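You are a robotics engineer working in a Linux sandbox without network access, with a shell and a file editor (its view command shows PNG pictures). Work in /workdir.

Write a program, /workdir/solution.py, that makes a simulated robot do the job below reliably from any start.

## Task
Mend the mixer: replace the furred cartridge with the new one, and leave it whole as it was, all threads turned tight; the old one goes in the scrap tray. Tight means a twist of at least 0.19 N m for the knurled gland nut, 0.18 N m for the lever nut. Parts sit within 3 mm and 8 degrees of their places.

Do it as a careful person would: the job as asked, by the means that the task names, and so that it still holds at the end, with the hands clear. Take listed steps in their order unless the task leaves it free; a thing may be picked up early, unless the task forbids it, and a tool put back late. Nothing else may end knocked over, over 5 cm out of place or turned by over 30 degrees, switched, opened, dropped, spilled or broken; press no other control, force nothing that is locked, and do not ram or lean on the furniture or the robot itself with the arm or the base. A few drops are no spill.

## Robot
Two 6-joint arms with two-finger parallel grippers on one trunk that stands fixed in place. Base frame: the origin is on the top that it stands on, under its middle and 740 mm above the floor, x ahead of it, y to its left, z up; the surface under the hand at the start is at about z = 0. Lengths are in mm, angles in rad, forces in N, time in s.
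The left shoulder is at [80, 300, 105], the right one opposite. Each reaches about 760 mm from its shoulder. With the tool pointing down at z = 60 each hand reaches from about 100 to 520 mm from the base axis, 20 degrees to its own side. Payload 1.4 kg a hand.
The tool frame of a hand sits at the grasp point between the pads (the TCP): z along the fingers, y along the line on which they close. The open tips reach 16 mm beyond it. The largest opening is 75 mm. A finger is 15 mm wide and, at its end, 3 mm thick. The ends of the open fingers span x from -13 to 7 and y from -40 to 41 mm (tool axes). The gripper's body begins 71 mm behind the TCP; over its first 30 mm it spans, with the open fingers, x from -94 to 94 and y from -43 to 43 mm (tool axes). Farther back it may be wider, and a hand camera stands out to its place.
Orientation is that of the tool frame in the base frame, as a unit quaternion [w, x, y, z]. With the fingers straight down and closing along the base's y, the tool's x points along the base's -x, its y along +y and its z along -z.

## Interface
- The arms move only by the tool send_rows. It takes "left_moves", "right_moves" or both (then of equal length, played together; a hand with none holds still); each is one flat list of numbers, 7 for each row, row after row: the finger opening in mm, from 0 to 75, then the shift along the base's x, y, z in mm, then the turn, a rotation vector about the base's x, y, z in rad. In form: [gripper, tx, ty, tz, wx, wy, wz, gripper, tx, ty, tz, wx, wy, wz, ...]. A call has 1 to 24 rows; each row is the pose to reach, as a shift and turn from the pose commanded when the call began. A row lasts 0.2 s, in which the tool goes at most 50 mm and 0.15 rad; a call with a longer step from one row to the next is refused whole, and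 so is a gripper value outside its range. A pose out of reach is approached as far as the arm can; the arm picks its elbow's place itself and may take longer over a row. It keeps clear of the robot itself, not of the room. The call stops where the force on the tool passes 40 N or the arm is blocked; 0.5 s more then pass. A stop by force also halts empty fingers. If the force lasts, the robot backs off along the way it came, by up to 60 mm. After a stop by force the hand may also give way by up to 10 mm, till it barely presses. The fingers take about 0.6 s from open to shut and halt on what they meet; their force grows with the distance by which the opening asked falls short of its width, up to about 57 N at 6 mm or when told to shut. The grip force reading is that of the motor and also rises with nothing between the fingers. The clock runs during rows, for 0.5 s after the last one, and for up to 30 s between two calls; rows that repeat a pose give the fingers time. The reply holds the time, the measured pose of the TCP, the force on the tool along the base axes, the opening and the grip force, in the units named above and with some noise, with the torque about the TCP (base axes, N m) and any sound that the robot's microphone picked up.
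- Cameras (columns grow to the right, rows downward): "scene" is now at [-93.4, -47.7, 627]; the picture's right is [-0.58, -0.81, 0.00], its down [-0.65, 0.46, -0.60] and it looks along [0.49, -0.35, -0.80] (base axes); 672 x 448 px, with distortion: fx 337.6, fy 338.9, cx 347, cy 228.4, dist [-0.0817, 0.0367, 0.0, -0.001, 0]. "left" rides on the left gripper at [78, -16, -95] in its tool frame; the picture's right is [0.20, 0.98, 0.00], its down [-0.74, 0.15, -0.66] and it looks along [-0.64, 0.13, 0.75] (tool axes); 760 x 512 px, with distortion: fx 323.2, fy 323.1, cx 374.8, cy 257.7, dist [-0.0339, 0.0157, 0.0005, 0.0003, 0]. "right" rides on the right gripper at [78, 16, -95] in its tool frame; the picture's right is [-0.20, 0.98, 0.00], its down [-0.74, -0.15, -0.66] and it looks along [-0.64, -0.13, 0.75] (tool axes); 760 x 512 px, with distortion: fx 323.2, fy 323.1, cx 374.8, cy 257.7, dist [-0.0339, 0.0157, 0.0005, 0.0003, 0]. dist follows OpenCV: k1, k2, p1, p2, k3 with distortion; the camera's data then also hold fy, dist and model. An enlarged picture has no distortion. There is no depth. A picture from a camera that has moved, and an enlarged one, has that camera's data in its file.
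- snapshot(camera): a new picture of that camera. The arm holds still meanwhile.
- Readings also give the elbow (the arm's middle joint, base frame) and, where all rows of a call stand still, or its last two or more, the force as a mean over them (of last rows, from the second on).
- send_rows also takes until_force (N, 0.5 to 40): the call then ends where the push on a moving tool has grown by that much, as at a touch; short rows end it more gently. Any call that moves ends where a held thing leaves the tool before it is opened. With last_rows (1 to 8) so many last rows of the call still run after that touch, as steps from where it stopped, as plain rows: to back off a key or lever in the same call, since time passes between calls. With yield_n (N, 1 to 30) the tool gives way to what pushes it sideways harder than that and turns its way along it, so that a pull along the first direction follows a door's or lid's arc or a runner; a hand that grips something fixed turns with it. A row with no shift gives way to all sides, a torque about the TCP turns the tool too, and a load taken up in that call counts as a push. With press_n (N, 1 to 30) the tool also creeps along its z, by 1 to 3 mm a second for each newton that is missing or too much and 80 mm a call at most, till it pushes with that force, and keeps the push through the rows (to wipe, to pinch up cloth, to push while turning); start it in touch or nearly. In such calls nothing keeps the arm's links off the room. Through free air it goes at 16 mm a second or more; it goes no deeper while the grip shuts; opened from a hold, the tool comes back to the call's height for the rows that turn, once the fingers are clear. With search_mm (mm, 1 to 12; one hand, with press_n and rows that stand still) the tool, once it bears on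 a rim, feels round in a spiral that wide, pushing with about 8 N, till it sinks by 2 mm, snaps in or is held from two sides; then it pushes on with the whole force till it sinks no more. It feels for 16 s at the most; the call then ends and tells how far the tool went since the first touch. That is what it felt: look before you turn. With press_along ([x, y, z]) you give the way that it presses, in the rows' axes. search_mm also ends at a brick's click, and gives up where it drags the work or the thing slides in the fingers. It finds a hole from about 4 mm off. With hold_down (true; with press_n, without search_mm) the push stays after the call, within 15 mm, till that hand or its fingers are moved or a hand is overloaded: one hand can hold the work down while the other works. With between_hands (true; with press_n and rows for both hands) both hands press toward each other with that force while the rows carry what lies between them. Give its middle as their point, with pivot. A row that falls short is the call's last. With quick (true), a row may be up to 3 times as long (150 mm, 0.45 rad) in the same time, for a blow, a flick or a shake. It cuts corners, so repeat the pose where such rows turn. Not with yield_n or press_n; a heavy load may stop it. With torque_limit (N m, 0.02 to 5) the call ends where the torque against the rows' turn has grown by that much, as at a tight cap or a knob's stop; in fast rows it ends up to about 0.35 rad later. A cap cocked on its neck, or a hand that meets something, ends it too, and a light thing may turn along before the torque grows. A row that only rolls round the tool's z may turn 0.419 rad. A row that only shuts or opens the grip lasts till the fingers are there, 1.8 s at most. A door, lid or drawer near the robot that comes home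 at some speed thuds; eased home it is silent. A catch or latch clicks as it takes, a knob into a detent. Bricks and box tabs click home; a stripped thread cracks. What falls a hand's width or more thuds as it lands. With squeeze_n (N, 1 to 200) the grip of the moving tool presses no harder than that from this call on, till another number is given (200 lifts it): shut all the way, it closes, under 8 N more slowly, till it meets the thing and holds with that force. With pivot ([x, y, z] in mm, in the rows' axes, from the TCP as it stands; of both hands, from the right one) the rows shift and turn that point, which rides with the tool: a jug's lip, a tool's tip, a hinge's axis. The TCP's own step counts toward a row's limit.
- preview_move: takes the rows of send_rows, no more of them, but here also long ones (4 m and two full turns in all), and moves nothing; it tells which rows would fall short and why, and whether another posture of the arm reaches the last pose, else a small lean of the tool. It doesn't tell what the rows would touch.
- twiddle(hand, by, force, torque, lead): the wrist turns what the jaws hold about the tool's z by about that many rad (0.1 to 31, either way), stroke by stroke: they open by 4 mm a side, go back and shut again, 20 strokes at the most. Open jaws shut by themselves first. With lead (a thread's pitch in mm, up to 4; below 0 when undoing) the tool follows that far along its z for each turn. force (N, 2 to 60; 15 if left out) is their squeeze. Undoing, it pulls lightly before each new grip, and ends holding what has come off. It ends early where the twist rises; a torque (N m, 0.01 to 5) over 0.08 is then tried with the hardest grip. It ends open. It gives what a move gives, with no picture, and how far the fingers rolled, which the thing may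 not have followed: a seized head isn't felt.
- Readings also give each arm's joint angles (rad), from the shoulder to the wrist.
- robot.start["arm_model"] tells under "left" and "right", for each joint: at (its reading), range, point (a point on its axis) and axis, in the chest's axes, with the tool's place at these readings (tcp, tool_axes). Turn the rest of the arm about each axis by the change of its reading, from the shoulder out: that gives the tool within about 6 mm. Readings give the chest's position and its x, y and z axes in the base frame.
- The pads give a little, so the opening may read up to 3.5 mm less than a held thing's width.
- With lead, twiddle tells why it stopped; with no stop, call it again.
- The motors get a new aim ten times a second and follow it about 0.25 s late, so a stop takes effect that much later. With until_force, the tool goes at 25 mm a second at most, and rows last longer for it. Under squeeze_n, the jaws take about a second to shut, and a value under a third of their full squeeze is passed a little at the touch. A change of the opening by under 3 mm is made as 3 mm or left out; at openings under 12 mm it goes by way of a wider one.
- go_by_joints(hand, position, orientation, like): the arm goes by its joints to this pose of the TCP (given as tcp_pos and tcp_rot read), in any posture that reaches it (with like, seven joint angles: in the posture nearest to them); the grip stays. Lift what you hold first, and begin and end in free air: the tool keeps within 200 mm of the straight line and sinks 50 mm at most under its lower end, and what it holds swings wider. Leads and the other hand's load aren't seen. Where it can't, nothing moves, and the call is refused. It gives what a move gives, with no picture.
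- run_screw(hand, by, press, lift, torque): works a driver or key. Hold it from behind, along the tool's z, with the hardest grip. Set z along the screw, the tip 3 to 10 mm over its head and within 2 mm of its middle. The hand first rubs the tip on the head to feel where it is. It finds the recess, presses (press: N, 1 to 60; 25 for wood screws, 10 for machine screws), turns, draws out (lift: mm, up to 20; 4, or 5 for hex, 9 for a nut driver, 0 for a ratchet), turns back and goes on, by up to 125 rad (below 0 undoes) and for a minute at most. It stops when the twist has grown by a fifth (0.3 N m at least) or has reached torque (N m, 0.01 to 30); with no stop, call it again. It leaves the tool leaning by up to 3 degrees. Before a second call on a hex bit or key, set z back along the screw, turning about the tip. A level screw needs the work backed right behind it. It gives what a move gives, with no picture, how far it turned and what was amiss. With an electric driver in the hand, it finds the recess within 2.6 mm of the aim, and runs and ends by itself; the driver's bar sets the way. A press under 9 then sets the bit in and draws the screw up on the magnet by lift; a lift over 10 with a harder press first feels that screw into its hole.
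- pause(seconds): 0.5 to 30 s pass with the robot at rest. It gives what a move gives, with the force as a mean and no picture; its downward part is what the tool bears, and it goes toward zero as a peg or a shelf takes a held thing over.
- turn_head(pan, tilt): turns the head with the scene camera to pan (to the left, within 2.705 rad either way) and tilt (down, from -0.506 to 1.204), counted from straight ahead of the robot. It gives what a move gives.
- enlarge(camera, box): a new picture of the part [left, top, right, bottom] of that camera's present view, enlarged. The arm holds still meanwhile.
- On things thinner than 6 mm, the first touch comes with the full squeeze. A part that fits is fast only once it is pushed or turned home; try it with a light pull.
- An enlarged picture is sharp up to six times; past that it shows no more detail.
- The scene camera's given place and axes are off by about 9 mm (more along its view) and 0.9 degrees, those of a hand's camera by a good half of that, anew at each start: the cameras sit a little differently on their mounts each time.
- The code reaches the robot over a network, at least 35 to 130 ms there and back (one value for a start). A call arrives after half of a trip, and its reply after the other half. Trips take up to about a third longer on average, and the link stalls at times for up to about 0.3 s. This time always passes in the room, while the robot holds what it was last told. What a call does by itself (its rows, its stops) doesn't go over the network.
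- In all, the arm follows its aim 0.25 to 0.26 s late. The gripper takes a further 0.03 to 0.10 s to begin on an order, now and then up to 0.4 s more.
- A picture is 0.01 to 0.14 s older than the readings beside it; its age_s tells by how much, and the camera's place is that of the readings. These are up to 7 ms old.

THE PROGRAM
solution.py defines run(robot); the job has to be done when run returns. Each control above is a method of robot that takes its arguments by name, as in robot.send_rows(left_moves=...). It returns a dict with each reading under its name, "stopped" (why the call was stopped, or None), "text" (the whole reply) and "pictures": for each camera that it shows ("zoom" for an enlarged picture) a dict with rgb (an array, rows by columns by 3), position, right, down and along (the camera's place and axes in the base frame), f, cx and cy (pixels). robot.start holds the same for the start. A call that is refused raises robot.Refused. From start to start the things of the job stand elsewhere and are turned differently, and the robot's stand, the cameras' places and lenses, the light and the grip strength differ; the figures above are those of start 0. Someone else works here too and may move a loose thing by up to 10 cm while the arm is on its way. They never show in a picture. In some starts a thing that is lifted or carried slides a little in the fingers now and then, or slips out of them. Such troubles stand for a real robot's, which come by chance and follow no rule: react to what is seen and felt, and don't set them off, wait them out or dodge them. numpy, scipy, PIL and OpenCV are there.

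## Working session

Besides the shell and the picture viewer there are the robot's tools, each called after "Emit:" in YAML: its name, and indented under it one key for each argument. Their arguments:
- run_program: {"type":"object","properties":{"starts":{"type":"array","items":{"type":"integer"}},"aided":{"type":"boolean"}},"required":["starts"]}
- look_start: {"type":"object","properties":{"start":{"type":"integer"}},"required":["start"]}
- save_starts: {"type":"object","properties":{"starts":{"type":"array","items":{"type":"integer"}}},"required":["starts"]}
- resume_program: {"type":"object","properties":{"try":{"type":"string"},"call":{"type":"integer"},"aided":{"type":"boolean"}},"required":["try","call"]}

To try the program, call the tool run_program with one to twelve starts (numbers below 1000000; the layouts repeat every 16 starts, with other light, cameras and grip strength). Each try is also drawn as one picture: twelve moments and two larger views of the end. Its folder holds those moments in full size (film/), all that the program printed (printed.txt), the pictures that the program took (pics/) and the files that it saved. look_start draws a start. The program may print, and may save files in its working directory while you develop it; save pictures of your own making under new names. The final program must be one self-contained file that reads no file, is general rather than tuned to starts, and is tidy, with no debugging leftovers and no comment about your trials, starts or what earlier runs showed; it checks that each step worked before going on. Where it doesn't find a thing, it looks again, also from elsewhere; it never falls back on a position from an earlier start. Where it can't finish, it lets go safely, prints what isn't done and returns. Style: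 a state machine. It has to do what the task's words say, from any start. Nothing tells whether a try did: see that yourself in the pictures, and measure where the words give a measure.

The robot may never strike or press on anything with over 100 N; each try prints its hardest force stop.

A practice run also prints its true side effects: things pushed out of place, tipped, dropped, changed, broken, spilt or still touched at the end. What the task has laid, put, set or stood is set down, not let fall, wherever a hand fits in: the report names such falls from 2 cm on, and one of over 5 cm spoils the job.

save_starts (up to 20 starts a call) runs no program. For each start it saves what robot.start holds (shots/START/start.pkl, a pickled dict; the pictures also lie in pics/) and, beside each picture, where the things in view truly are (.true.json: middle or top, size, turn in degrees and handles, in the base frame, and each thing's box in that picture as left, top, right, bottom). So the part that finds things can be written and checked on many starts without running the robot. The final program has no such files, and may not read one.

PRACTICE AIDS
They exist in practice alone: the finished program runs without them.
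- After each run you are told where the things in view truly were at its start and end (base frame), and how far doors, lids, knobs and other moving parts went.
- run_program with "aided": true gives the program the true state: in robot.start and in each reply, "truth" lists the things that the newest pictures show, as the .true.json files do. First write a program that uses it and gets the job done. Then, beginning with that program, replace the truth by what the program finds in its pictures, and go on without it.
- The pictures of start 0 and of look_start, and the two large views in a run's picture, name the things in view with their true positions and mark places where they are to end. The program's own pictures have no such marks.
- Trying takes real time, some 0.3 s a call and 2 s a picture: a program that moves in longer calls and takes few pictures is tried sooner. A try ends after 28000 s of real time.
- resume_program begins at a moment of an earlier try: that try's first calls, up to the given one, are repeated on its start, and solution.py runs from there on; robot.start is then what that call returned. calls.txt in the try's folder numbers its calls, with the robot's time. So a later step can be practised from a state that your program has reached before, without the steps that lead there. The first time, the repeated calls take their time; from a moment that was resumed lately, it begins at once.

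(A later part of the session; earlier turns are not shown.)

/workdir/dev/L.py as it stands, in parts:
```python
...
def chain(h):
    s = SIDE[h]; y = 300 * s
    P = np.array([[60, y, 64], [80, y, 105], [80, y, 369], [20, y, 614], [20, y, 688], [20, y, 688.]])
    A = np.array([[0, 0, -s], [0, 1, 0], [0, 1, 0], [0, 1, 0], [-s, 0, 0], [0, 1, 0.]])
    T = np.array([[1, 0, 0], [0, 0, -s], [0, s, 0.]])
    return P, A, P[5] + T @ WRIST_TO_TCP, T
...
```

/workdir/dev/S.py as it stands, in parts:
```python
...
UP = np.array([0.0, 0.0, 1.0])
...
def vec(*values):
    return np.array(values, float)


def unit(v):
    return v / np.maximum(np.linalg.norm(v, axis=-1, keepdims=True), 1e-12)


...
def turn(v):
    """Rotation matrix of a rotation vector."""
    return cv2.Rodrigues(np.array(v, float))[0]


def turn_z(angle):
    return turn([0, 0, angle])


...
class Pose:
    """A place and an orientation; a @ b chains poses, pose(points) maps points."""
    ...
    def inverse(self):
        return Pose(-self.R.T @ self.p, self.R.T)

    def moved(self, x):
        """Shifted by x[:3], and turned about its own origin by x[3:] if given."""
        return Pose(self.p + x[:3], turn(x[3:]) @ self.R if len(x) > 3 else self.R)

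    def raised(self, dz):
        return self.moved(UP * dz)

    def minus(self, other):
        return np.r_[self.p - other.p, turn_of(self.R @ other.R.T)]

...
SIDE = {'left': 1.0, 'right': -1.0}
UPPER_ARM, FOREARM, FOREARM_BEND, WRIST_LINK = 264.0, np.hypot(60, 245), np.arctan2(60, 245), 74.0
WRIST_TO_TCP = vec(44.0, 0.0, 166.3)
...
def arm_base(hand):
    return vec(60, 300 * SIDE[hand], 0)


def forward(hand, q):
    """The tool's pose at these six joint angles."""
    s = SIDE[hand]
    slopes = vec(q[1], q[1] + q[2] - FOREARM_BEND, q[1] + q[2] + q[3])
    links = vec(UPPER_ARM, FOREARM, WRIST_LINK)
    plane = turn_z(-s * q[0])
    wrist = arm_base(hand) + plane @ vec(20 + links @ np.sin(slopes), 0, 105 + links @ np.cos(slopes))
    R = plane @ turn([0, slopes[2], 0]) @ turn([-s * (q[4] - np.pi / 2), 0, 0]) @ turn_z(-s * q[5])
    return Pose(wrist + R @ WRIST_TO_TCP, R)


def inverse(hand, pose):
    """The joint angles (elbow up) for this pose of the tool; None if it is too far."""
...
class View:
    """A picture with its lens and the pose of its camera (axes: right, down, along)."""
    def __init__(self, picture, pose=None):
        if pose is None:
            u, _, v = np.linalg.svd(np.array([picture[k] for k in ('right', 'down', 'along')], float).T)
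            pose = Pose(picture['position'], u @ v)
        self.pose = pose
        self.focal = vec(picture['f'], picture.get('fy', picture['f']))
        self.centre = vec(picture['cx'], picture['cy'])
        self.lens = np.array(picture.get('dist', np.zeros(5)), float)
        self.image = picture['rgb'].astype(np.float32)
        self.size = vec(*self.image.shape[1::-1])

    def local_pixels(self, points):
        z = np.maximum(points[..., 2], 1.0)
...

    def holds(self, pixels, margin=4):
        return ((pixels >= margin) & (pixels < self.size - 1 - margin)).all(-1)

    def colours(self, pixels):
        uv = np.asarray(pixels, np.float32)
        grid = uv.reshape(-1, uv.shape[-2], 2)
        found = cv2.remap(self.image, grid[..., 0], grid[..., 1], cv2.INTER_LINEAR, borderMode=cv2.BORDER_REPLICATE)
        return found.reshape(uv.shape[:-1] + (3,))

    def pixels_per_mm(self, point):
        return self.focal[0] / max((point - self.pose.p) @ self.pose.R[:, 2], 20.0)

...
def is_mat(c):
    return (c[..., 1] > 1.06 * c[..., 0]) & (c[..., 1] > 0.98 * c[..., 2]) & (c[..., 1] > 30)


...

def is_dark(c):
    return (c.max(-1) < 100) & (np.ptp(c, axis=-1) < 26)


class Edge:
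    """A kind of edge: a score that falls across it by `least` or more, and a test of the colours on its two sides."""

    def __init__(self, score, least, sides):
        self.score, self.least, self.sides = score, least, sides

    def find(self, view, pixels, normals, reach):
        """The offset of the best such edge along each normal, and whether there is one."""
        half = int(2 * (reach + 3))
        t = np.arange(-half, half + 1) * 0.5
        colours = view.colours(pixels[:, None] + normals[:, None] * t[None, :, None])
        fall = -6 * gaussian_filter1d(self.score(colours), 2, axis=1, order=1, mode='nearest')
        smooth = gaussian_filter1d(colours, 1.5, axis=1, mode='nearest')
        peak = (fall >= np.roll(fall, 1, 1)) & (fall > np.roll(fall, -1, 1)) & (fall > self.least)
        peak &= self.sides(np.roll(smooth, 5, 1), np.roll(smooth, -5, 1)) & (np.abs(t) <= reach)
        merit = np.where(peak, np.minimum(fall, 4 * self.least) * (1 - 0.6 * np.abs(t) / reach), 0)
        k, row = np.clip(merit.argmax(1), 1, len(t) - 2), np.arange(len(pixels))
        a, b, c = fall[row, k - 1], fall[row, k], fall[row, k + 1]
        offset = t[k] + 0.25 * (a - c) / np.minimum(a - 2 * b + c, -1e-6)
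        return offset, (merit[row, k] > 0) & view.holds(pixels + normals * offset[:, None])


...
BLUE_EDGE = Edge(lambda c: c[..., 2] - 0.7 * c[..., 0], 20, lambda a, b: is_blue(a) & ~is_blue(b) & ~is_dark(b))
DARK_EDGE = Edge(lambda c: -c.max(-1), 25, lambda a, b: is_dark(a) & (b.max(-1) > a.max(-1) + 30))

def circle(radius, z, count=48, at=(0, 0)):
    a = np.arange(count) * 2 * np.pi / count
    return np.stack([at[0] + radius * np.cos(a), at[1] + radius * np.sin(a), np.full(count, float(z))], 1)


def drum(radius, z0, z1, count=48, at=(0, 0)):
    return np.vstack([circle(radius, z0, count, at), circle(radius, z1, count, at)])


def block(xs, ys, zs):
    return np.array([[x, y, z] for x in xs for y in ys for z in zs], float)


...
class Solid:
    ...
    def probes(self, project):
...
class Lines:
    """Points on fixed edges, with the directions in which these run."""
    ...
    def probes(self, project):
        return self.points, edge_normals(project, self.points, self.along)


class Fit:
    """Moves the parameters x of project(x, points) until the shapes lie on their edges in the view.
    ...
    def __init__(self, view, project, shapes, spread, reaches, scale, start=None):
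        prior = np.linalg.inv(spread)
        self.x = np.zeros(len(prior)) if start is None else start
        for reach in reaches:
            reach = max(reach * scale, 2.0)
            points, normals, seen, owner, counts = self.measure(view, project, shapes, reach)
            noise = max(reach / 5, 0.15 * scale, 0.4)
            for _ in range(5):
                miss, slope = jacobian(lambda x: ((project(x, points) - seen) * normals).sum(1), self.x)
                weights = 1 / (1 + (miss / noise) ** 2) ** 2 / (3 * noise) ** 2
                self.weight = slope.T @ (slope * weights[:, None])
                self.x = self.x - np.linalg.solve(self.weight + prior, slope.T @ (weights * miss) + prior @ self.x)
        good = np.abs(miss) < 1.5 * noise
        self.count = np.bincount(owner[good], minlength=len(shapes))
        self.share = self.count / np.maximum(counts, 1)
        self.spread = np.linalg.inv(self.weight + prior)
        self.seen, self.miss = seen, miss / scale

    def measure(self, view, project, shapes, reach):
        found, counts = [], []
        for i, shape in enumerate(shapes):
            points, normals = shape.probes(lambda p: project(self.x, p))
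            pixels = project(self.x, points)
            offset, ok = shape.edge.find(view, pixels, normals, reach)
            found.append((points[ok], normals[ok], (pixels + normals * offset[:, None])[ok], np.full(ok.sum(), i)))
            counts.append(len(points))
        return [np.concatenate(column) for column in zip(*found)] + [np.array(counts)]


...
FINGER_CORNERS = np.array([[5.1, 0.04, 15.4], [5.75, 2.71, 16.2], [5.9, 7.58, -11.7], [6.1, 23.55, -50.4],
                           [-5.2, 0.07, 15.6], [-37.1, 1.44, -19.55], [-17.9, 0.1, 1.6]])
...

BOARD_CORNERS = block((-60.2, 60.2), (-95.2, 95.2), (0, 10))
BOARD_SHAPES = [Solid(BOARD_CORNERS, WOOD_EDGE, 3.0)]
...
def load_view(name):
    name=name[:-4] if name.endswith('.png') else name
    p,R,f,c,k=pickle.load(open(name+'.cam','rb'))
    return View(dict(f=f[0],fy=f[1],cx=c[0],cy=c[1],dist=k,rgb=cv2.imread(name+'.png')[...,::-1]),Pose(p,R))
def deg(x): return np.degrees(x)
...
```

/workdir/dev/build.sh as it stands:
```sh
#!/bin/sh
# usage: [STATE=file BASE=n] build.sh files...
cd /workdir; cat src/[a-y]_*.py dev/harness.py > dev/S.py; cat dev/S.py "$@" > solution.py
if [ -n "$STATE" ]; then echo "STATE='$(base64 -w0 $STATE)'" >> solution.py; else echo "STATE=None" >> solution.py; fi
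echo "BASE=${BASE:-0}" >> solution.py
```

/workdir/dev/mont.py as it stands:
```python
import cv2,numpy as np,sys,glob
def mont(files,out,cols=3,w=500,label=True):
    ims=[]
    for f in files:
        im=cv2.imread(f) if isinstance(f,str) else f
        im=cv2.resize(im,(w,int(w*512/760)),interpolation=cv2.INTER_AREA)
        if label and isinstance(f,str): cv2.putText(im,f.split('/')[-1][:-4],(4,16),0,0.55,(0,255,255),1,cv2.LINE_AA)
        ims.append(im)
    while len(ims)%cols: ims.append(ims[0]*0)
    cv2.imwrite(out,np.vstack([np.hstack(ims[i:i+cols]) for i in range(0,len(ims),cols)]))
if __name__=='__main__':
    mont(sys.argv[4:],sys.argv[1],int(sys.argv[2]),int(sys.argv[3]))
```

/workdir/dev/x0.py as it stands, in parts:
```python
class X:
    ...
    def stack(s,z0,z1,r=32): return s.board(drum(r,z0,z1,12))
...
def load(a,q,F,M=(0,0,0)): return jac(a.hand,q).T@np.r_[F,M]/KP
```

View /tmp/m.png

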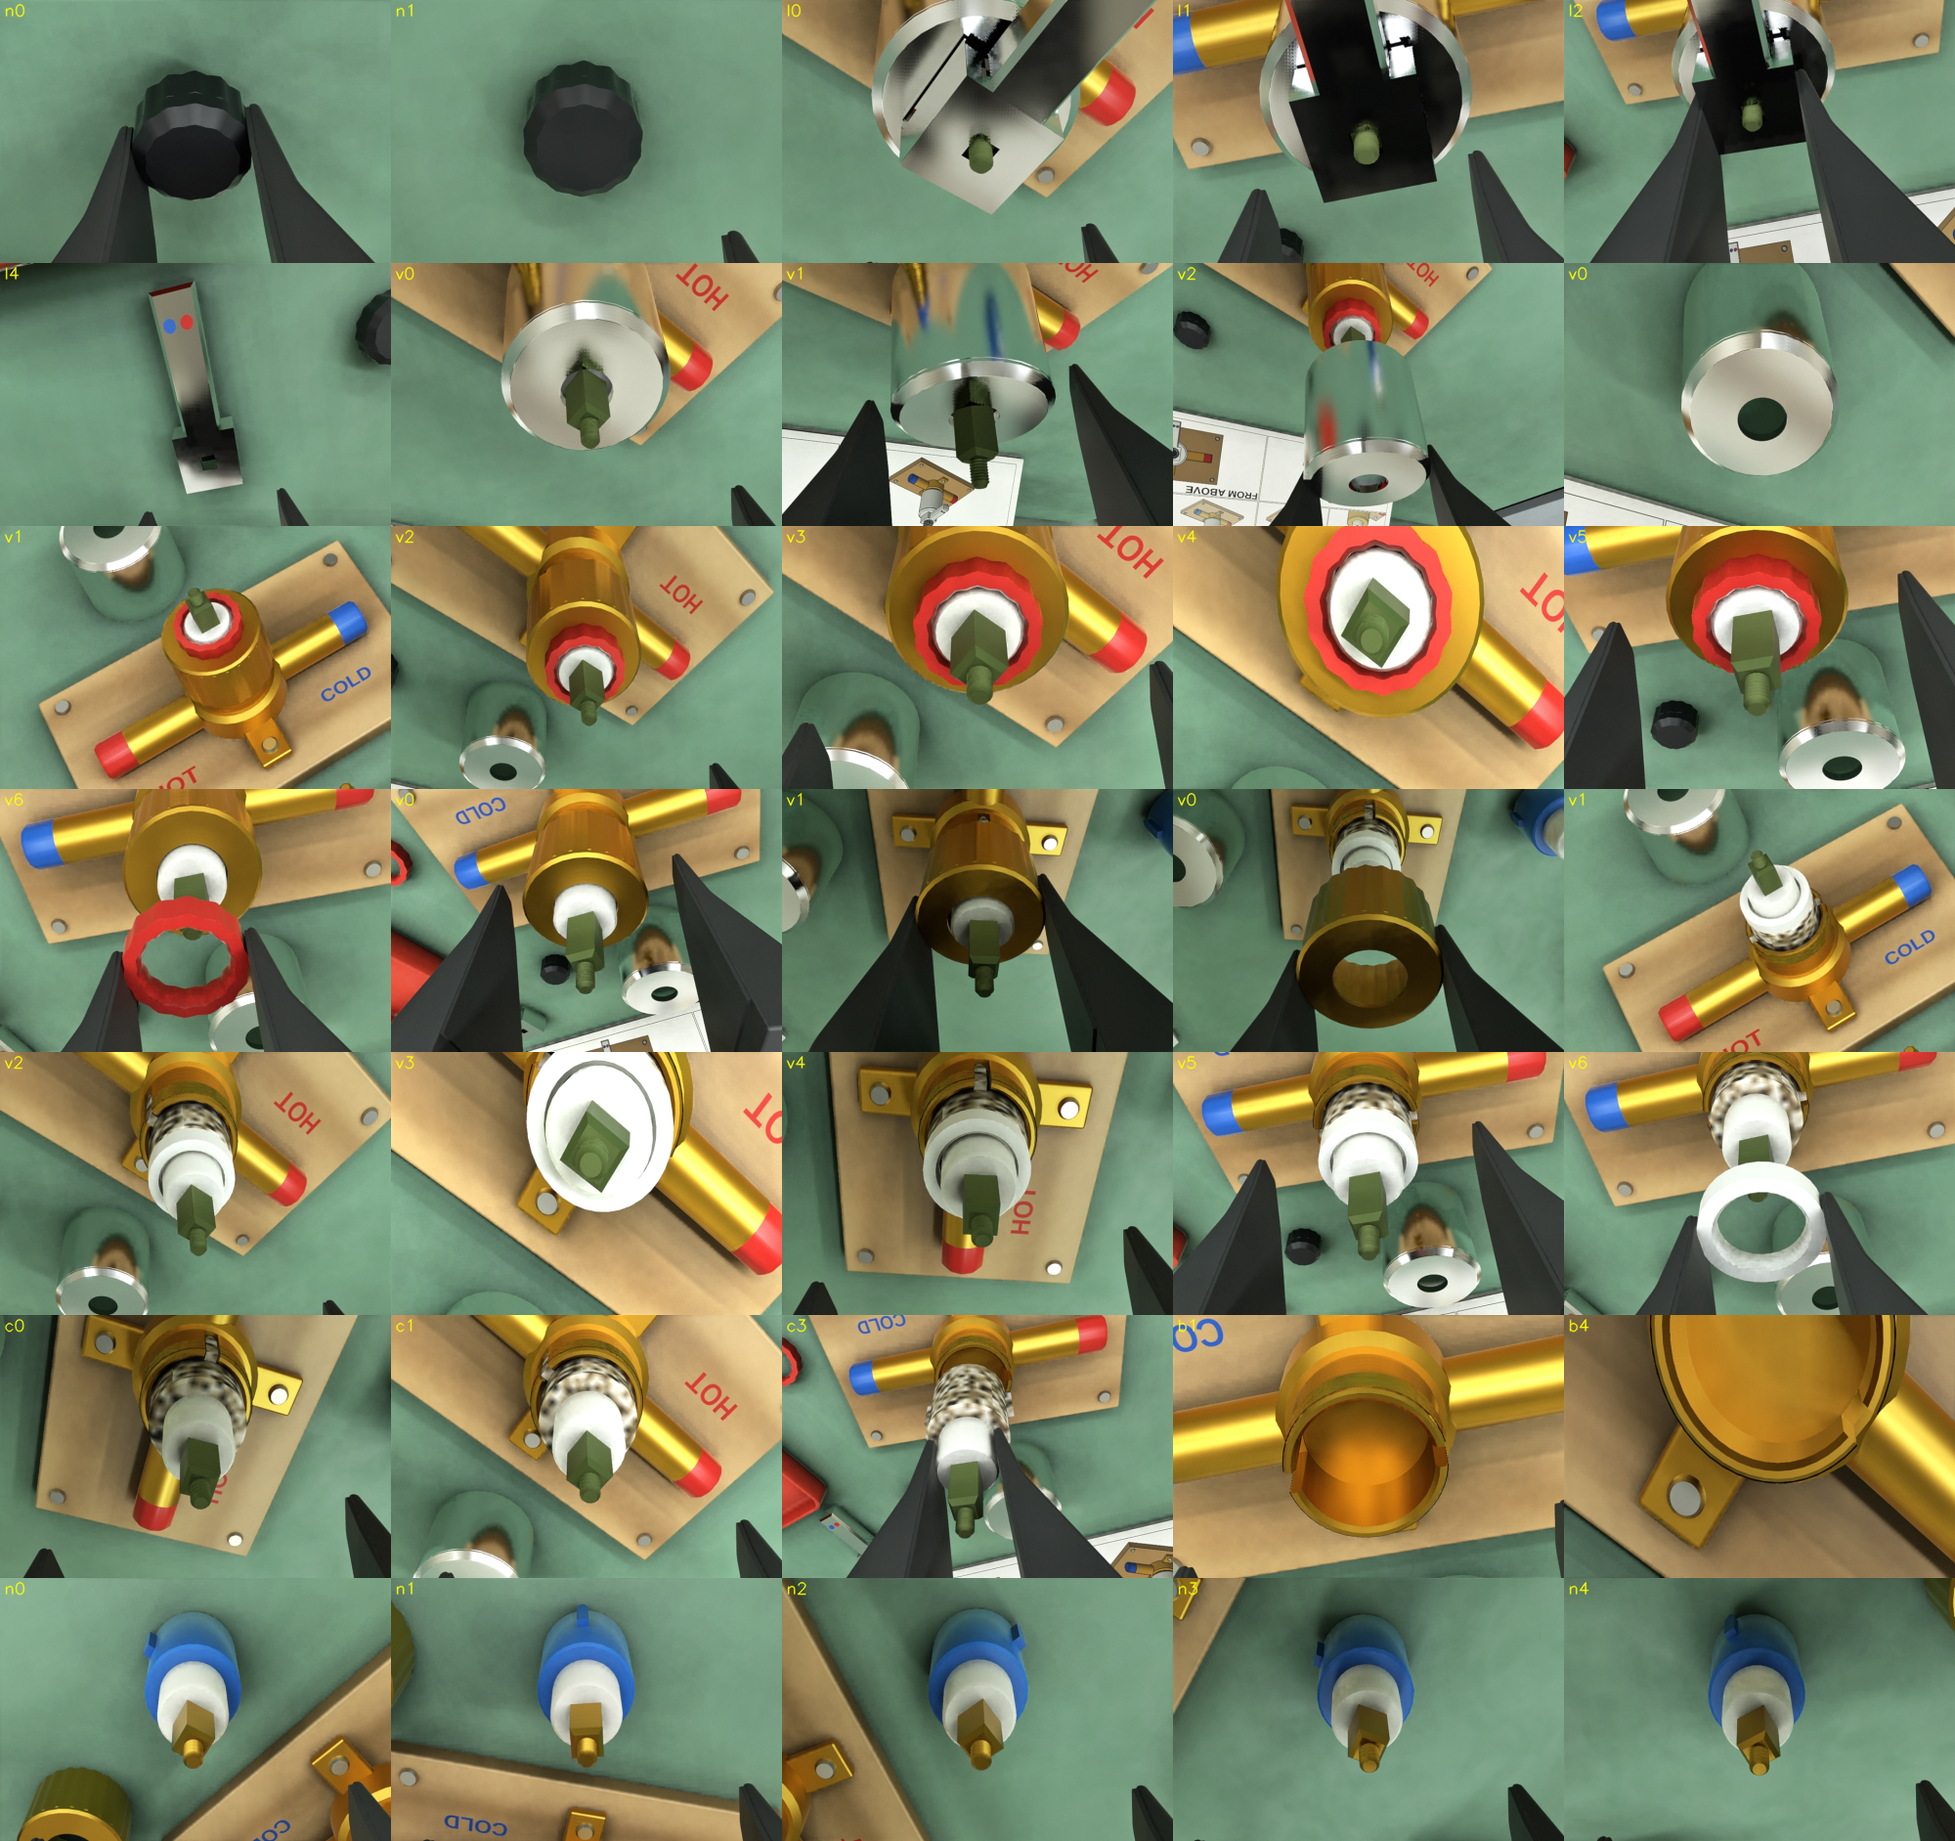

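```bash
cd /workdir; python3 - <<'EOF'
import re
s=open('src/b_vision.py').read()
s=s.replace("""        self.size = vec(*self.image.shape[1::-1])
""","""        self.size = vec(*self.image.shape[1::-1])
        self.blind = np.zeros(self.image.shape[:2], np.uint8)
""")
s=s.replace("""    def holds(self, pixels, margin=4):
        return ((pixels >= margin) & (pixels < self.size - 1 - margin)).all(-1)

    def colours(self, pixels):
        uv = np.asarray(pixels, np.float32)
        grid = uv.reshape(-1, uv.shape[-2], 2)
        found = cv2.remap(self.image, grid[..., 0], grid[..., 1], cv2.INTER_LINEAR, borderMode=cv2.BORDER_REPLICATE)
        return found.reshape(uv.shape[:-1] + (3,))
""","""    def shows(self, pixels, margin=4):
        \"\"\"Which pixels lie in the picture and are not covered.\"\"\"
        inside = np.clip(pixels, margin, self.size - 1 - margin)
        return (inside == pixels).all(-1) & (self.blind[inside[..., 1].astype(int), inside[..., 0].astype(int)] == 0)

    def cover(self, points, margin):
        \"\"\"Marks the outline of these points, widened by so many mm, as showing nothing of use.\"\"\"
        hull = cv2.convexHull(np.clip(self.pixels(points), -8000, 8000).astype(np.int32))
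        cv2.fillConvexPoly(self.blind, hull, 1)
        cv2.polylines(self.blind, [hull], True, 1, int(2 * margin * self.pixels_per_mm(points.mean(0))) + 1)

    def colours(self, pixels, image=None):
        uv = np.asarray(pixels, np.float32)
        grid = uv.reshape(-1, uv.shape[-2], 2)
        found = cv2.remap(self.image if image is None else image, grid[..., 0], grid[..., 1], cv2.INTER_LINEAR,
                          borderMode=cv2.BORDER_REPLICATE)
        return found.reshape(uv.shape[:-1] + (3,))
""")
s=s.replace("""def is_dark(c):""","""def is_orange(c):
    r, g, b = c[..., 0], c[..., 1], c[..., 2]
    return (r > 1.4 * g) & (r < 2.6 * g) & (b < 0.55 * g) & (r > 70)


def is_brass(c):
    return (c[..., 2] < 0.6 * c[..., 1]) & (c[..., 0] > 0.85 * c[..., 1]) & (c[..., 0] < 1.8 * c[..., 1])


def is_white(c):
    return (c.min(-1) > 110) & (np.ptp(c, axis=-1) < 0.16 * c.max(-1)) & (c[..., 0] > 0.91 * c[..., 1])


def is_not_mat(c):
    return ~is_mat(c)


def is_dark(c):""")
s=s.replace('''    """A kind of edge: a score that falls across it by `least` or more, and a test of the colours on its two sides."""
''','''    """A kind of edge: a score that falls across it by `least` or more, and a test of the colours on its two sides.

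    A score with three channels may change either way.
    """
''')
s=s.replace("""mode='nearest')
        smooth =""","""mode='nearest')
        fall = np.linalg.norm(fall, axis=2) if fall.ndim == 3 else fall
        smooth =""")
s=s.replace("view.holds(","view.shows(")
s=s.replace("""DARK_EDGE = ""","""ANY_EDGE = Edge(lambda c: c, 14, lambda a, b: True)
DARK_EDGE = """)
s=s.replace("""            counts.append(len(points))""","""            counts.append(view.shows(pixels).sum())""")
s=s.replace("""        self.share = self.count / np.maximum(counts, 1)""","""        self.share, self.shown = self.count / np.maximum(counts, 1), counts""")
s=s.replace("""BOARD_CORNERS = block""","""def finger_corners(opening):
    corners = np.vstack([FINGER_CORNERS, block((6, -45), (0, 23), (-50,))]) + [0, opening / 2, 0]
    return corners, corners * [1, -1, 1]


BOARD_CORNERS = block""")
open('src/b_vision.py','w').write(s)
EOF
git init -q . 2>/dev/null; printf 'runs\nshots\npics\nstart0\n__pycache__\n' > .gitignore; git add -A >/dev/null 2>&1; git commit -qm explore 2>&1 | tail -1
mv src/c_arm.py src/d_arm.py
cat > src/c_things.py <<'EOF'


# ---------------------------------------------------------------- things and how they are found

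def segment(a, b, gap):
    """Points along a line, and its direction at each."""
    count = max(int(np.linalg.norm(b - a) / gap), 1)
    return a + (b - a) * (np.arange(count)[:, None] + 0.5) / count, np.tile(b - a, (count, 1))


def outside(gaps):
    """The signed distance to a solid, from the distances to its pairs of faces."""
    return np.linalg.norm(np.maximum(gaps, 0), axis=-1) + np.minimum(gaps.max(-1), 0)


class Drum:
    """An upright cylinder, perhaps with a bevelled rim and a bore."""

    def __init__(self, radius, low, high, bevel=0.0, bore=0.0):
        self.radius, self.low, self.high, self.bevel, self.bore = radius, low, high, bevel, bore
        self.corners = drum(radius, low, high, 12)

    def distance(self, p):
        r, z = np.hypot(p[..., 0], p[..., 1]), p[..., 2]
        side = np.maximum(r - self.radius, self.bore - r) if self.bore else r - self.radius
        d = outside(np.stack([side, np.maximum(self.low - z, z - self.high)], -1))
        return np.maximum(d, (r - self.radius + z - self.high + self.bevel) / np.sqrt(2))

    def wires(self, eye, gap):
        rims = [(self.radius, self.low), (self.radius, self.high - self.bevel)]
        rims += [(self.radius - self.bevel, self.high)] * (self.bevel > 1.2)
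        rims += [(self.bore, self.high)] * (self.bore > 0) + [(self.bore, self.low)] * (self.bore > self.high - self.low)
        for radius, z in rims:
            points = circle(radius, z, int(2 * np.pi * radius / gap) + 1)
            yield points, np.cross(UP, points)
        aside = np.arccos(self.radius / max(np.hypot(*eye[:2]), self.radius))
        for angle in (aside, -aside) * int(aside > 0):
            foot = turn_z(np.arctan2(eye[1], eye[0]) + angle)[:, 0] * self.radius
            yield segment(foot + UP * self.low, foot + UP * (self.high - self.bevel), gap)


class Box:
    def __init__(self, xs, ys, zs):
        self.corners = block(xs, ys, zs)
        self.middle, self.half = self.corners.mean(0), np.ptp(self.corners, axis=0) / 2

    def distance(self, p):
        return outside(np.abs(p - self.middle) - self.half)

    def wires(self, eye, gap):
        for i in range(8):
            for bit in (1, 2, 4):
                if not i & bit:
                    yield segment(self.corners[i], self.corners[i | bit], gap)


class Tent:
    """A folded card that stands like a roof, with its ridge along y."""

    def __init__(self, depth, width, height):
        self.depth, self.width, self.height = depth, width, height
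        self.corners = np.vstack([block((-depth, depth), (-width, width), (0,)), block((0,), (-width, width), (height,))])

    def distance(self, p):
        slope = unit(vec(self.height, self.depth))
        face = (np.abs(p[..., 0]) - self.depth) * slope[0] + p[..., 2] * slope[1]
        return outside(np.stack([np.maximum(face, p[..., 2] - self.height), np.abs(p[..., 1]) - self.width], -1))

    def front(self, across, up):
        """Points on the near face; both arguments are shares, from -1 to 1 and from 0 to 1."""
        return np.array([[self.depth * (u - 1), self.width * a, self.height * u] for a in across for u in up])


class Thing:
    """A thing made of solids. marks are pairs of a colour test and points that should show that colour;
    it looks the same when turned by `period` (0 for a round thing)."""

    def __init__(self, name, solids, marks=(), period=0.0):
        self.name, self.solids, self.marks, self.period = name, solids, marks, period
        self.corners = np.vstack([solid.corners for solid in solids])
        self.pose = None

    def distance(self, points, pose=None):
        local = (pose or self.pose).inverse()(points)
        return np.min([solid.distance(local) for solid in self.solids], axis=0)

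    def outline(self, view, pose, others=(), gap=1.2):
        """The edges that the view should show of the thing at this pose."""
        eye = view.pose.p
        wires = [wire for solid in self.solids for wire in solid.wires(pose.inverse()(eye), gap)]
        points, along = (np.vstack(column) for column in zip(*wires))
        world = pose(points)
        sight = world[:, None] + unit(eye - world)[:, None] * np.geomspace(0.8, 110, 22)[:, None]
        clear = self.distance(sight, pose).min(1) > -0.12
        for other in others:
            clear &= other.distance(sight).min(1) > -0.12
        return Lines(points[clear], along[clear], ANY_EDGE)

    def yaws(self, step):
        return np.arange(0, self.period - 1e-6, step) if self.period else np.zeros(1)

    def scan(self, views, middle, radius, step=3.0, rest=Pose(), yaws=None, count=4):
        """The best places on the table by colour alone, as pairs of a score (-1 to 1) and a pose."""
        extent = np.linalg.norm(rest(self.corners)[:, :2], axis=1).max()
        pad = int((extent + 40) / step)
        ticks = step * np.arange(-int(radius / step) - pad, int(radius / step) + pad + 1)
        grid = np.stack(np.meshgrid(ticks + middle[0], ticks + middle[1], 0.0, indexing='ij'), -1)[:, :, 0]
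        size, maps = len(ticks) - 2 * pad, {}

        def votes(test, z):
            if (test, z) not in maps:
                total = weight = np.zeros(grid.shape[:2], np.float32)
                for view in views:
                    pixels = view.pixels(grid + UP * z)
                    shown = view.shows(pixels)
                    total, weight = total + shown * (2 * test(view.colours(pixels)) - 1), weight + shown
                maps[test, z] = (total / np.maximum(weight, 1)).astype(np.float32)
            return maps[test, z]

        yaws = self.yaws(1.2 * step / extent) if yaws is None else yaws
        best, best_yaw = np.full((size, size), -2.0, np.float32), np.zeros((size, size))
        for yaw in yaws:
            score = np.zeros_like(best)
            for test, points in self.marks:
                for x, y, z in rest(points) @ turn_z(yaw).T:
                    i, j = pad + round(x / step), pad + round(y / step)
                    score += votes(test, round(z))[i:i + size, j:j + size] / (len(points) * len(self.marks))
            best_yaw[score > best] = yaw
            best = np.maximum(best, score)
        grid, found = grid[pad:-pad, pad:-pad], []
        best = cv2.GaussianBlur(best, (0, 0), 0.7)
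        for _ in range(count):
            k = np.unravel_index(best.argmax(), best.shape)
            found.append((best[k], Pose(grid[k], turn_z(best_yaw[k])) @ rest))
            best[np.linalg.norm(grid - grid[k], axis=2) < 0.6 * extent] = -2
        return found

    def sweep(self, view, poses, shifts, others=(), blur=0.7):
        """The one of these poses, moved by one of these shifts, whose edges fit the view best."""
        scale = view.pixels_per_mm(poses[0].p)
        image = cv2.GaussianBlur(view.image, (0, 0), max(blur * scale, 0.8))
        reach, found = max(blur * scale, 1.0), []
        for pose in poses:
            points, normals = self.outline(view, pose, others, 3 * blur).probes(lambda p: view.pixels(pose(p)))
            if not len(points):
                return poses[0]
            pixels = view.pixels(pose(points) + shifts[:, None])
            across, along = (np.linalg.norm(view.colours(pixels + reach * n, image) - view.colours(pixels - reach * n, image), axis=2)
                             for n in (normals, normals[:, ::-1] * [1, -1]))
            merit = (view.shows(pixels) * (across - along) / (np.maximum(across, along) + 20)).mean(1)
            found.append((merit.max(), pose.moved(shifts[merit.argmax()])))
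        return max(found, key=lambda pair: pair[0])[1]

    def sight(self, view, pose, spread, reaches, others=()):
        """Fits the thing's edges to the view, from a pose whose shift and turn have this covariance."""
        x, scale = np.zeros(6), view.pixels_per_mm(pose.p)
        for some in (reaches[:-1], reaches[-1:]):
            outline = self.outline(view, pose.moved(x), others)
            if len(outline.points) < 10:
                return Sighting(pose, 0.0, 0)
            fit = Fit(view, lambda x, p: view.pixels(pose.moved(x)(p)), [outline], spread, some, scale, x)
            x = fit.x
        return Sighting(pose.moved(x), fit.share[0] * min(fit.shown[0] / 40, 1), self.colour_share(view, pose.moved(x)))

    def colour_share(self, view, pose):
        """The share of its first marks that show their colour."""
        test, points = self.marks[0]
        pixels = view.pixels(pose(points))
        shown = view.shows(pixels)
        return test(view.colours(pixels))[shown].mean() if shown.any() else 1.0


class Sighting:
    """A pose fitted to a picture, with the shares of the edges and of the colours that bear it out."""

    def __init__(self, pose, edges, colours):
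        self.pose, self.edges, self.colours = pose, edges, colours
        self.sure = edges > 0.45 and colours > 0.3


class Part(Thing):
    """A part of the mixer. Its origin is the middle of its underside, which sits at the height `seat`.

    The fingertips take it at the height `hold`, where it is `width` wide. On its way to the seat it passes
    narrow places at the heights `gates` above the seat. A nut has a thread of `pitch` mm.
    """

    def __init__(self, name, solids, marks, seat, hold, width, weight, gates, period=0.0, pitch=0.0, squeeze=30):
        super().__init__(name, solids, marks, period)
        self.seat, self.hold, self.width, self.weight = seat, hold, width, weight
        self.gates, self.pitch, self.squeeze = gates, pitch, squeeze
        self.height = self.corners[:, 2].max()


def cartridge(name, colour):
    solids = [Drum(17.4, 0, 40, 0.5), Box((-1.5, 1.5), (-20, 20), (9, 22)), Drum(12, 40, 60, 0.5),
              Box((-5, 5), (-5, 5), (60, 78)), Drum(2.8, 78, 89, 0.8)]
    marks = [(is_white, circle(9, 50, 6)), (colour, circle(14, 28, 8)), (is_not_mat, circle(13, 36, 6))]
    return Part(name, solids, marks, 34, 48, 24, 0.6, (22, 13), period=np.pi, squeeze=45)


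def ring(name, colour, radius, height, seat):
    marks = [(colour, circle((radius + 13.3) / 2, height - 1, 12)), (is_mat, circle(radius + 7, height, 8))]
    return Part(name, [Drum(radius, 0, height, bore=13.3)], marks, seat, 5, 2 * radius, 0.1, (94 - seat,), squeeze=20)


def mixer_parts():
    """The parts from the top down, and then the new cartridge."""
    lever_solids = [Box((-15, 15), (-15, 15), (0, 16)), Box((-72, -15), (-8, 8), (3, 17)), Box((-3.5, 3.5), (-3.5, 3.5), (15.9, 16))]
    lever_marks = [(is_not_mat, np.vstack([block((-10, 10), (-10, 10), (16,)), block((-66, -54, -42, -30), (-4, 4), (16,))])),
                   (is_mat, np.vstack([block((-60, -40), (-22, 22), (16,)), block((-86, 28), (0,), (16,))]))]
    return [
        Part('lever nut', [Drum(12.9, 0, 16, 3.2)], [(is_dark, circle(8, 12, 8)), (is_mat, circle(27, 8, 8))],
             116, 6.5, 25.5, 0.1, (7,), pitch=1.0),
        Part('lever', lever_solids, lever_marks, 100, 6.5, 30, 0.6, (23, 13), period=2 * np.pi, squeeze=60),
        Part('chrome sleeve', [Drum(28.4, 0, 58, 3.0, 8.5)], [(is_not_mat, circle(18, 58, 12)), (is_mat, circle(38, 58, 8))],
             40, 38, 56.8, 0.8, (45, 15), squeeze=40),
        ring('red ring', is_red, 17.0, 9, 85),
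        Part('gland nut', [Drum(25, 0, 37, 1.5, 13)], [(is_brass, circle(19, 37, 12)), (is_mat, circle(36, 37, 8))],
             48, 20, 50, 1.0, (26, 11), pitch=1.5, squeeze=40),
        ring('white ring', is_white, 17.5, 8, 74),
        cartridge('furred cartridge', is_not_mat),
        cartridge('new cartridge', is_blue)]


def mixer_body():
    solids = [Box((-60, 60), (-95, 95), (0, 10)), Box((-11, 11), (-78, 78), (10, 32)), Drum(25, 10, 38), Drum(21, 38, 56, bore=18.3)]
    marks = [(is_wood, block((-50, -32, 32, 50), (-72, -45, 45, 72), (10,))), (is_red, block((0,), (66, 73), (21,))),
             (is_blue, block((0,), (-66, -73), (21,))),
             (is_mat, np.vstack([block((-71, 71), (-80, -40, 40, 80), (5,)), block((-45, 45), (-106, 106), (5,))]))]
    return Thing('mixer', solids, marks, 2 * np.pi)


def scrap_tray():
    rim = np.vstack([block((-52, 52), (-52, -20, 20, 52), (18,)), block((-20, 20), (-52, 52), (18,))])
    round_it = np.vstack([block((-75, 75), (-45, 0, 45), (14,)), block((-45, 0, 45), (-75, 75), (14,))])
    return Thing('scrap tray', [Box((-60, 60), (-60, 60), (0, 25))], [(is_red, rim), (is_mat, round_it)], np.pi / 2)


def bottle():
    return Thing('bottle', [Drum(33, 0, 104)], [(is_orange, drum(14, 20, 70, 6)), (is_mat, circle(55, 10, 6))])


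def leaflet():
    tent, along = Tent(96.5, 210, 265), np.linspace(-0.95, 0.95, 9)
    levels = (0.04, 0.25, 0.5, 0.75, 0.96)
    inside = np.vstack([tent.front(along, levels[::4]), tent.front((-0.96, 0.96), levels[1:4])])
    beside = np.vstack([tent.front(along, (-0.05, 1.05)), tent.front((-1.07, 1.07), levels)])
    return Thing('leaflet', [tent], [(is_white, inside), (is_mat, beside)], 2 * np.pi)
EOF
cat > dev/t1.py <<'EOF'
import sys; sys.path.insert(0,'dev')
from S import *
import json
parts={p.name:p for p in mixer_parts()}
B=Pose([250,-80,0])
def draw(v,th,pose,others,crop=True):
    im=np.clip(v.image,0,255).astype(np.uint8).copy(); im[v.blind>0]//=2
    L=th.outline(v,pose,others); px=v.pixels(pose(L.points))
    for p in px: cv2.circle(im,tuple(np.int32(p*16)),20,(255,0,255),-1,cv2.LINE_AA,4)
    return im[...,::-1]
def seat(n): return B.raised(parts[n].seat)
def S6(*s): return np.diag(np.array(s,float)**2)
ims=[]
cart=parts['furred cartridge']; cart.pose=seat('furred cartridge')
for f,n,oth in [('012_start0/l0','lever',1),('012_start0/l1','lever',1),('017_start0/v0','chrome sleeve',1),('017_start0/v1','chrome sleeve',1),('019_start0/v2','red ring',1),('019_start0/v3','red ring',1),('019_start0/v5','red ring',1),
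   ('020_start0/v0','gland nut',1),('021_start0/v2','white ring',1),('021_start0/v4','white ring',1),('022_start0/c0','furred cartridge',0),('022_start0/c1','furred cartridge',0)]:
    v=load_view('runs/'+f); th=parts[n]; body=mixer_body(); body.pose=B
    others=[cart,body] if oth else [body]
    t=time.time(); s=th.sight(v,seat(n),S6(1.5,1.5,1.5,.003,.003,.05),(2.5,1.5,.8,.5),others)
    print(f,n,s.pose.minus(seat(n))*[1,1,1,57,57,57],'%.2f %.2f  %.2fs'%(s.edges,s.colours,time.time()-t))
    ims.append(draw(v,th,s.pose,others))
th=parts['new cartridge']
for k in range(5):
    v=load_view('runs/022_start0/n%d'%k); t=time.time()
    sc,p=th.scan([v],vec(150,-80),60,yaws=[0])[0]
    g=np.arange(-6,6.1,1.); sh=block(g,g,(0,))
    p1=th.sweep(v,[p],sh); p1=th.sight(v,p1,S6(2,2,.5,.003,.003,.001),(2,1,.6)).pose
    p2=th.sweep(v,[p1@Pose(R=turn_z(y)) for y in th.yaws(.06)],np.zeros((1,3)),blur=.35)
    s=th.sight(v,p2,S6(2,2,1,.003,.003,.05),(1,.6,.4))
    print(k,'%.2f'%sc,p.p,p1.p,deg(p2.yaw),s.pose.p,deg(s.pose.yaw),'%.2f %.2f  %.2fs'%(s.edges,s.colours,time.time()-t))
    if k<4: ims.append(draw(v,th,s.pose,[]))
from mont import mont
mont(ims,'/tmp/m.png',4,500)
EOF
dev/build.sh; python3 dev/t1.py; grep -o '"name": "new cartridge"[^}]*' shots/0/pics/000_scene.true.json
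```

```text
bash: line 162: git: command not found
012_start0/l0 lever [-1.48 -0.37  1.18  0.02 -0.03  1.55] 0.64 1.00  0.05s
012_start0/l1 lever [-1.57  0.22  0.38 -0.02 -0.02  0.85] 0.54 1.00  0.04s
017_start0/v0 chrome sleeve [-1.89 -0.77  1.22 -0.09 -0.17 -0.04] 0.84 1.00  0.04s
017_start0/v1 chrome sleeve [-2.48 -0.74  0.67 -0.04 -0.14  0.04] 0.82 0.17  0.04s
019_start0/v2 red ring [-0.55 -0.08 -0.59 -0.01 -0.   -0.  ] 0.54 0.83  0.03s
019_start0/v3 red ring [-0.56 -0.09 -0.88 -0.    0.   -0.  ] 0.54 0.83  0.03s
019_start0/v5 red ring [-0.32 -0.17 -0.79  0.    0.01  0.  ] 0.55 0.83  0.03s
020_start0/v0 gland nut [-0.66  0.05  0.03  0.03 -0.06  0.  ] 0.55 0.83  0.03s
021_start0/v2 white ring [-0.31 -0.22  0.62 -0.01 -0.01 -0.  ] 0.90 0.83  0.03s
021_start0/v4 white ring [-0.2  -0.15  1.12  0.   -0.01  0.  ] 0.88 0.83  0.03s
022_start0/c0 furred cartridge [-0.36 -0.29  0.19 -0.02  0.01  1.09] 0.26 0.33  0.04s
022_start0/c1 furred cartridge [-1.1  -0.27  0.27 -0.08 -0.09  0.87] 0.68 0.67  0.04s
0 0.41 [135. -95.   0.] [135.68 -95.1    0.13] 106.57039177086725 [135.52 -94.7    0.98] 105.41422003155711 0.74 0.67  0.56s
1 0.52 [135. -95.   0.] [135.37 -95.22   0.19] 106.56999602361242 [135.25 -95.24   0.67] 105.71647424180877 0.74 0.67  0.56s
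2 0.38 [135. -95.   0.] [134.66 -94.92   0.34] 103.1325449355492 [134.65 -95.18   1.2 ] 104.98585303696183 0.74 0.67  0.58s
3 0.23 [135. -95.   0.] [135.28 -94.4    0.1 ] 106.57029818450418 [135.53 -94.49   0.73] 107.55221468530691 0.57 0.33  0.57s
4 0.21 [132. -95.   0.] [134.84 -94.69   0.15] 13.750938789641568 [134.89 -94.64   0.41] 13.671687030709304 0.46 0.33  0.55s
"name": "new cartridge", "centre": [136.0, -95.0, 45.0], "size": [40.0, 35.0, 89.0], "yaw": -165.0, "tilt": 0, "foot_top_z": [0.0, 89.0], "box": [287, 314, 308, 342]
```

View /tmp/m.png

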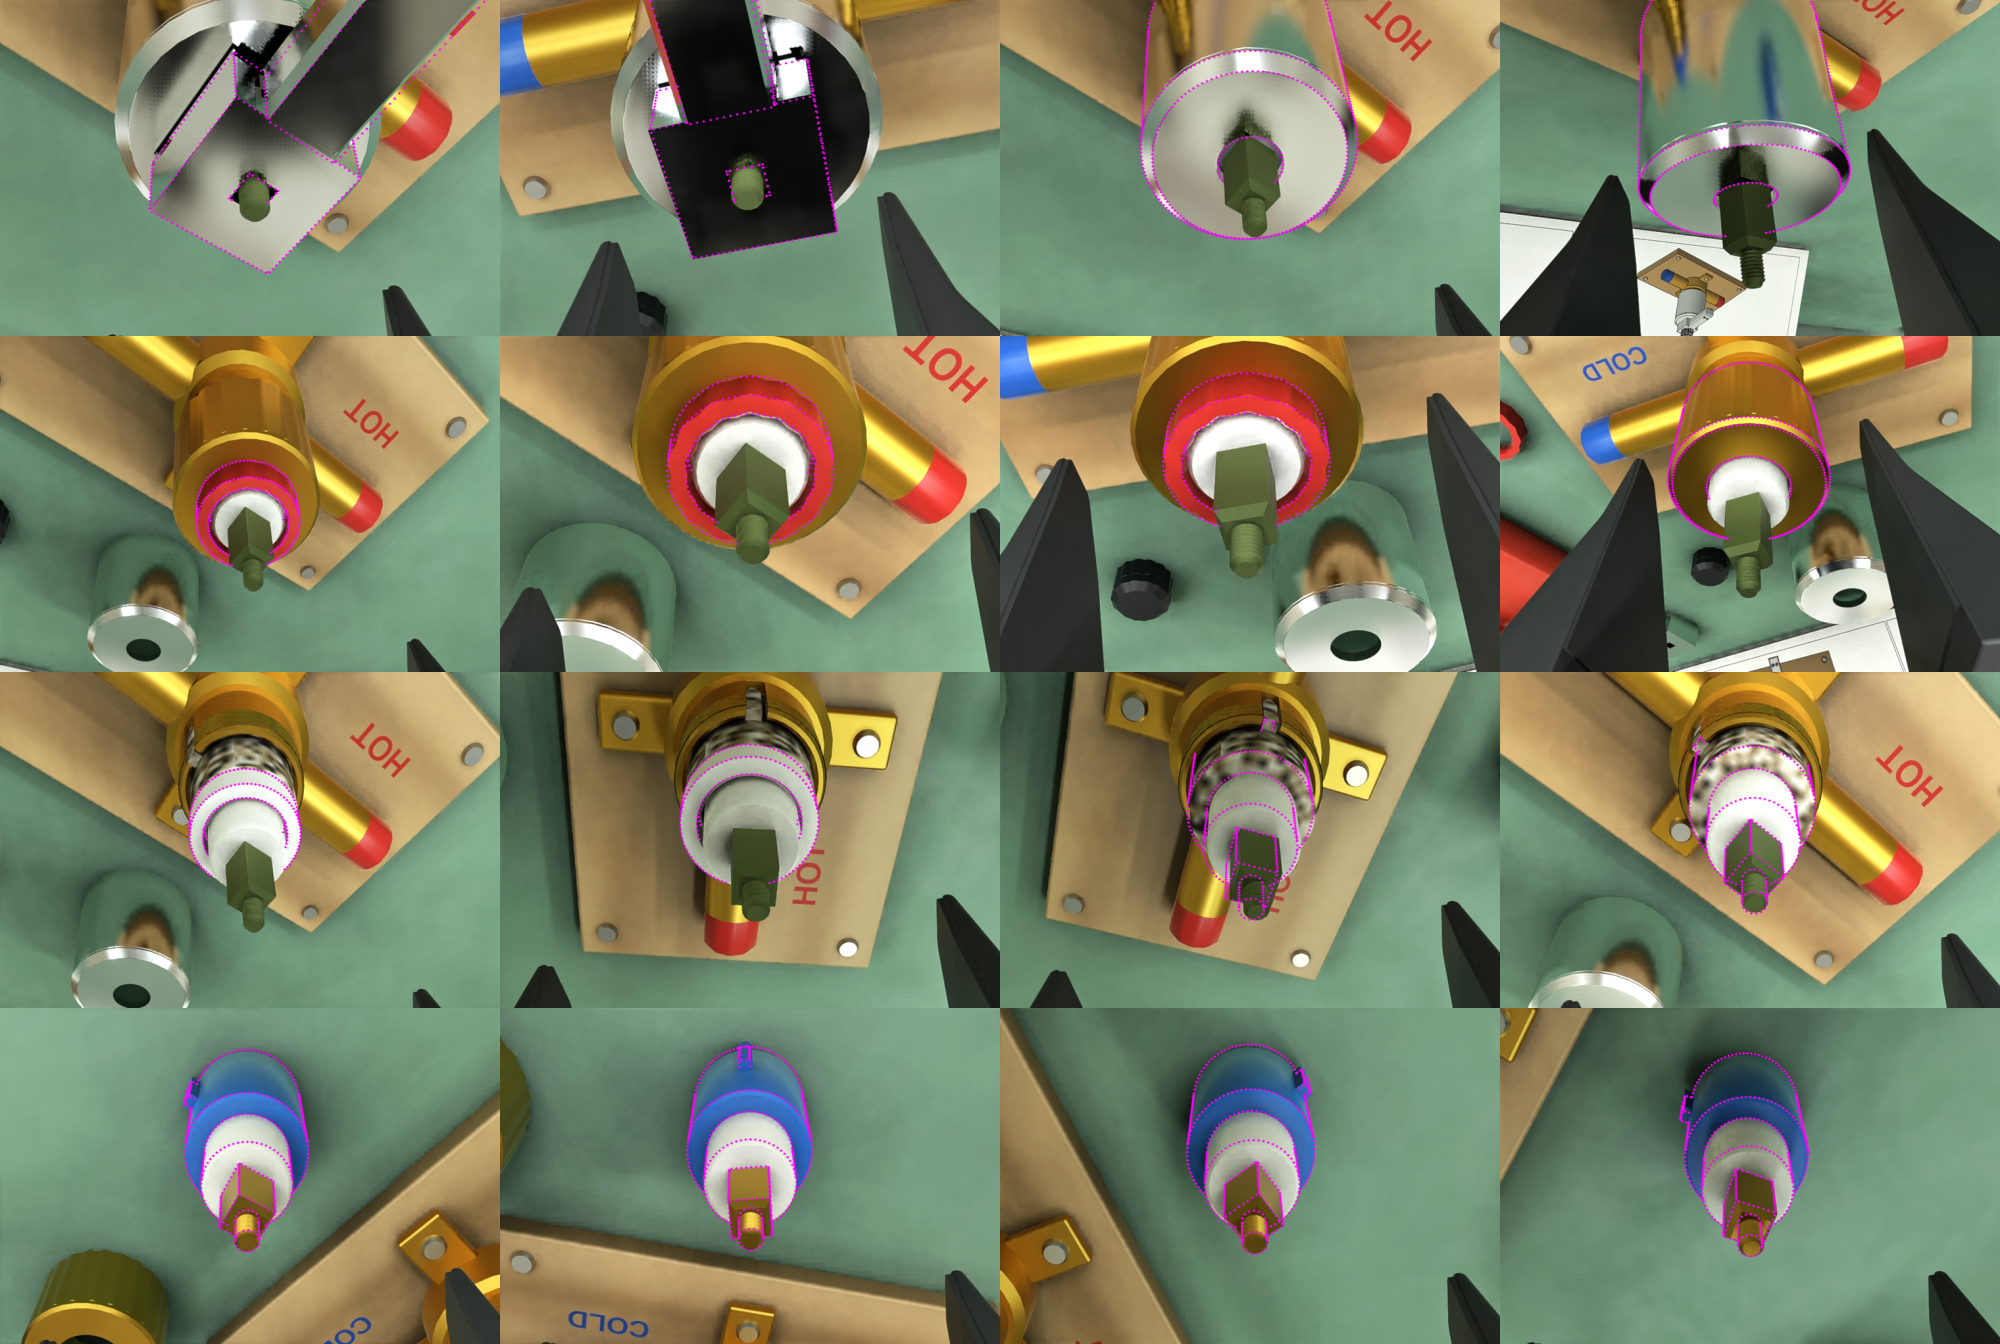

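```bash
cd /workdir; cat shots/0/pics/000_right.json; echo; python3 - <<'EOF'
s=open('src/a_geom.py').read()
s=s.replace('''def forward(hand, q):
    """The tool's pose at these six joint angles."""
    s = SIDE[hand]
    slopes = vec(q[1], q[1] + q[2] - FOREARM_BEND, q[1] + q[2] + q[3])
    links = vec(UPPER_ARM, FOREARM, WRIST_LINK)
    plane = turn_z(-s * q[0])
    wrist = arm_base(hand) + plane @ vec(20 + links @ np.sin(slopes), 0, 105 + links @ np.cos(slopes))
    R = plane @ turn([0, slopes[2], 0]) @ turn([-s * (q[4] - np.pi / 2), 0, 0]) @ turn_z(-s * q[5])
    return Pose(wrist + R @ WRIST_TO_TCP, R)
''','''def chain(hand, q):
    """The places of the shoulder, the elbow and the two wrist hinges, and the tool's pose."""
    s = SIDE[hand]
    slopes = vec(q[1], q[1] + q[2] - FOREARM_BEND, q[1] + q[2] + q[3])
    links = vec(UPPER_ARM, FOREARM, WRIST_LINK)[:, None] * np.stack([np.sin(slopes), np.zeros(3), np.cos(slopes)], 1)
    plane = turn_z(-s * q[0])
    hinges = arm_base(hand) + np.cumsum(np.vstack([vec(20, 0, 105), links]), axis=0) @ plane.T
    R = plane @ turn([0, slopes[2], 0]) @ turn([-s * (q[4] - np.pi / 2), 0, 0]) @ turn_z(-s * q[5])
    return hinges, Pose(hinges[3] + R @ WRIST_TO_TCP, R)


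def forward(hand, q):
    """The tool's pose at these six joint angles."""
    return chain(hand, q)[1]
''')
s+='''

FINGER_BALLS = np.array([[0, 2, 11, 6], [-8, 3, 0, 9], [-3, 5, -16, 11], [-24, 4, -16, 12], [-4, 12, -42, 14], [-34, 12, -42, 16]], float)
HAND_BALLS = np.array([[-44, 24, -100, 42], [-44, -24, -100, 42], [0, 0, -95, 30], [-44, 0, -160, 45],
                       [35, 8, -108, 26], [78, 16, -100, 30]], float)
ARM_BALLS = np.array([[0, 50], [0.25, 42], [0.5, 40], [0.75, 45], [1, 62], [1.25, 62], [1.5, 52], [1.75, 46], [2, 46], [2.5, 46]])


def balls(hand, q, opening):
    """Balls (x, y, z, radius) that fill the arm: the fingers' first, then the hand's, then the links'."""
    hinges, tool = chain(hand, q)
    finger = FINGER_BALLS + [0, opening / 2, 0, 0]
    near = np.vstack([finger, finger * [1, -1, 1, 1], HAND_BALLS * [1, -SIDE[hand], 1, 1]])
    links = np.stack([np.interp(ARM_BALLS[:, 0], range(4), column) for column in hinges.T], 1)
    return np.c_[np.vstack([tool(near[:, :3]), links]), np.r_[near[:, 3], ARM_BALLS[:, 1]]]
'''
open('src/a_geom.py','w').write(s)
EOF
dev/build.sh; cat > dev/t2.py <<'EOF'
import sys; sys.path.insert(0,'dev')
from S import *
import json
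from mont import mont
ims=[]
for i in (0,2,5,14):
    st=pickle.load(open('shots/%d/start.pkl'%i,'rb'))
    for cam in ('scene',):
        v=View(st['pictures'][cam]); im=cv2.resize(v.image.astype(np.uint8),None,fx=1.5,fy=1.5)
        for h in SIDE:
            q=np.array(st[h+'_joint angles'])[[0,1,3,4,5,6]]
            for b in balls(h,q,75):
                cv2.circle(im,tuple(np.int32(v.pixels(b[:3])*1.5)),int(b[3]*1.5*v.pixels_per_mm(b[:3])),(255,0,255),1,cv2.LINE_AA)
        ims.append(im[...,::-1])
mont(ims,'/tmp/m.png',2,950)
EOF
python3 dev/t2.py
```

```text
{"position": [320.7, -278.6, 221.3], "right": [0.2075, 0.9782, 0.0085], "down": [0.7456, -0.1638, 0.646], "along": [0.6333, -0.1277, -0.7632], "f": 323.2, "cx": 374.8, "cy": 257.7, "fy": 323.1, "dist": [-0.0339, 0.0157, 0.0005, 0.0003, 0], "model": "radial", "age_s": 0.038}
```

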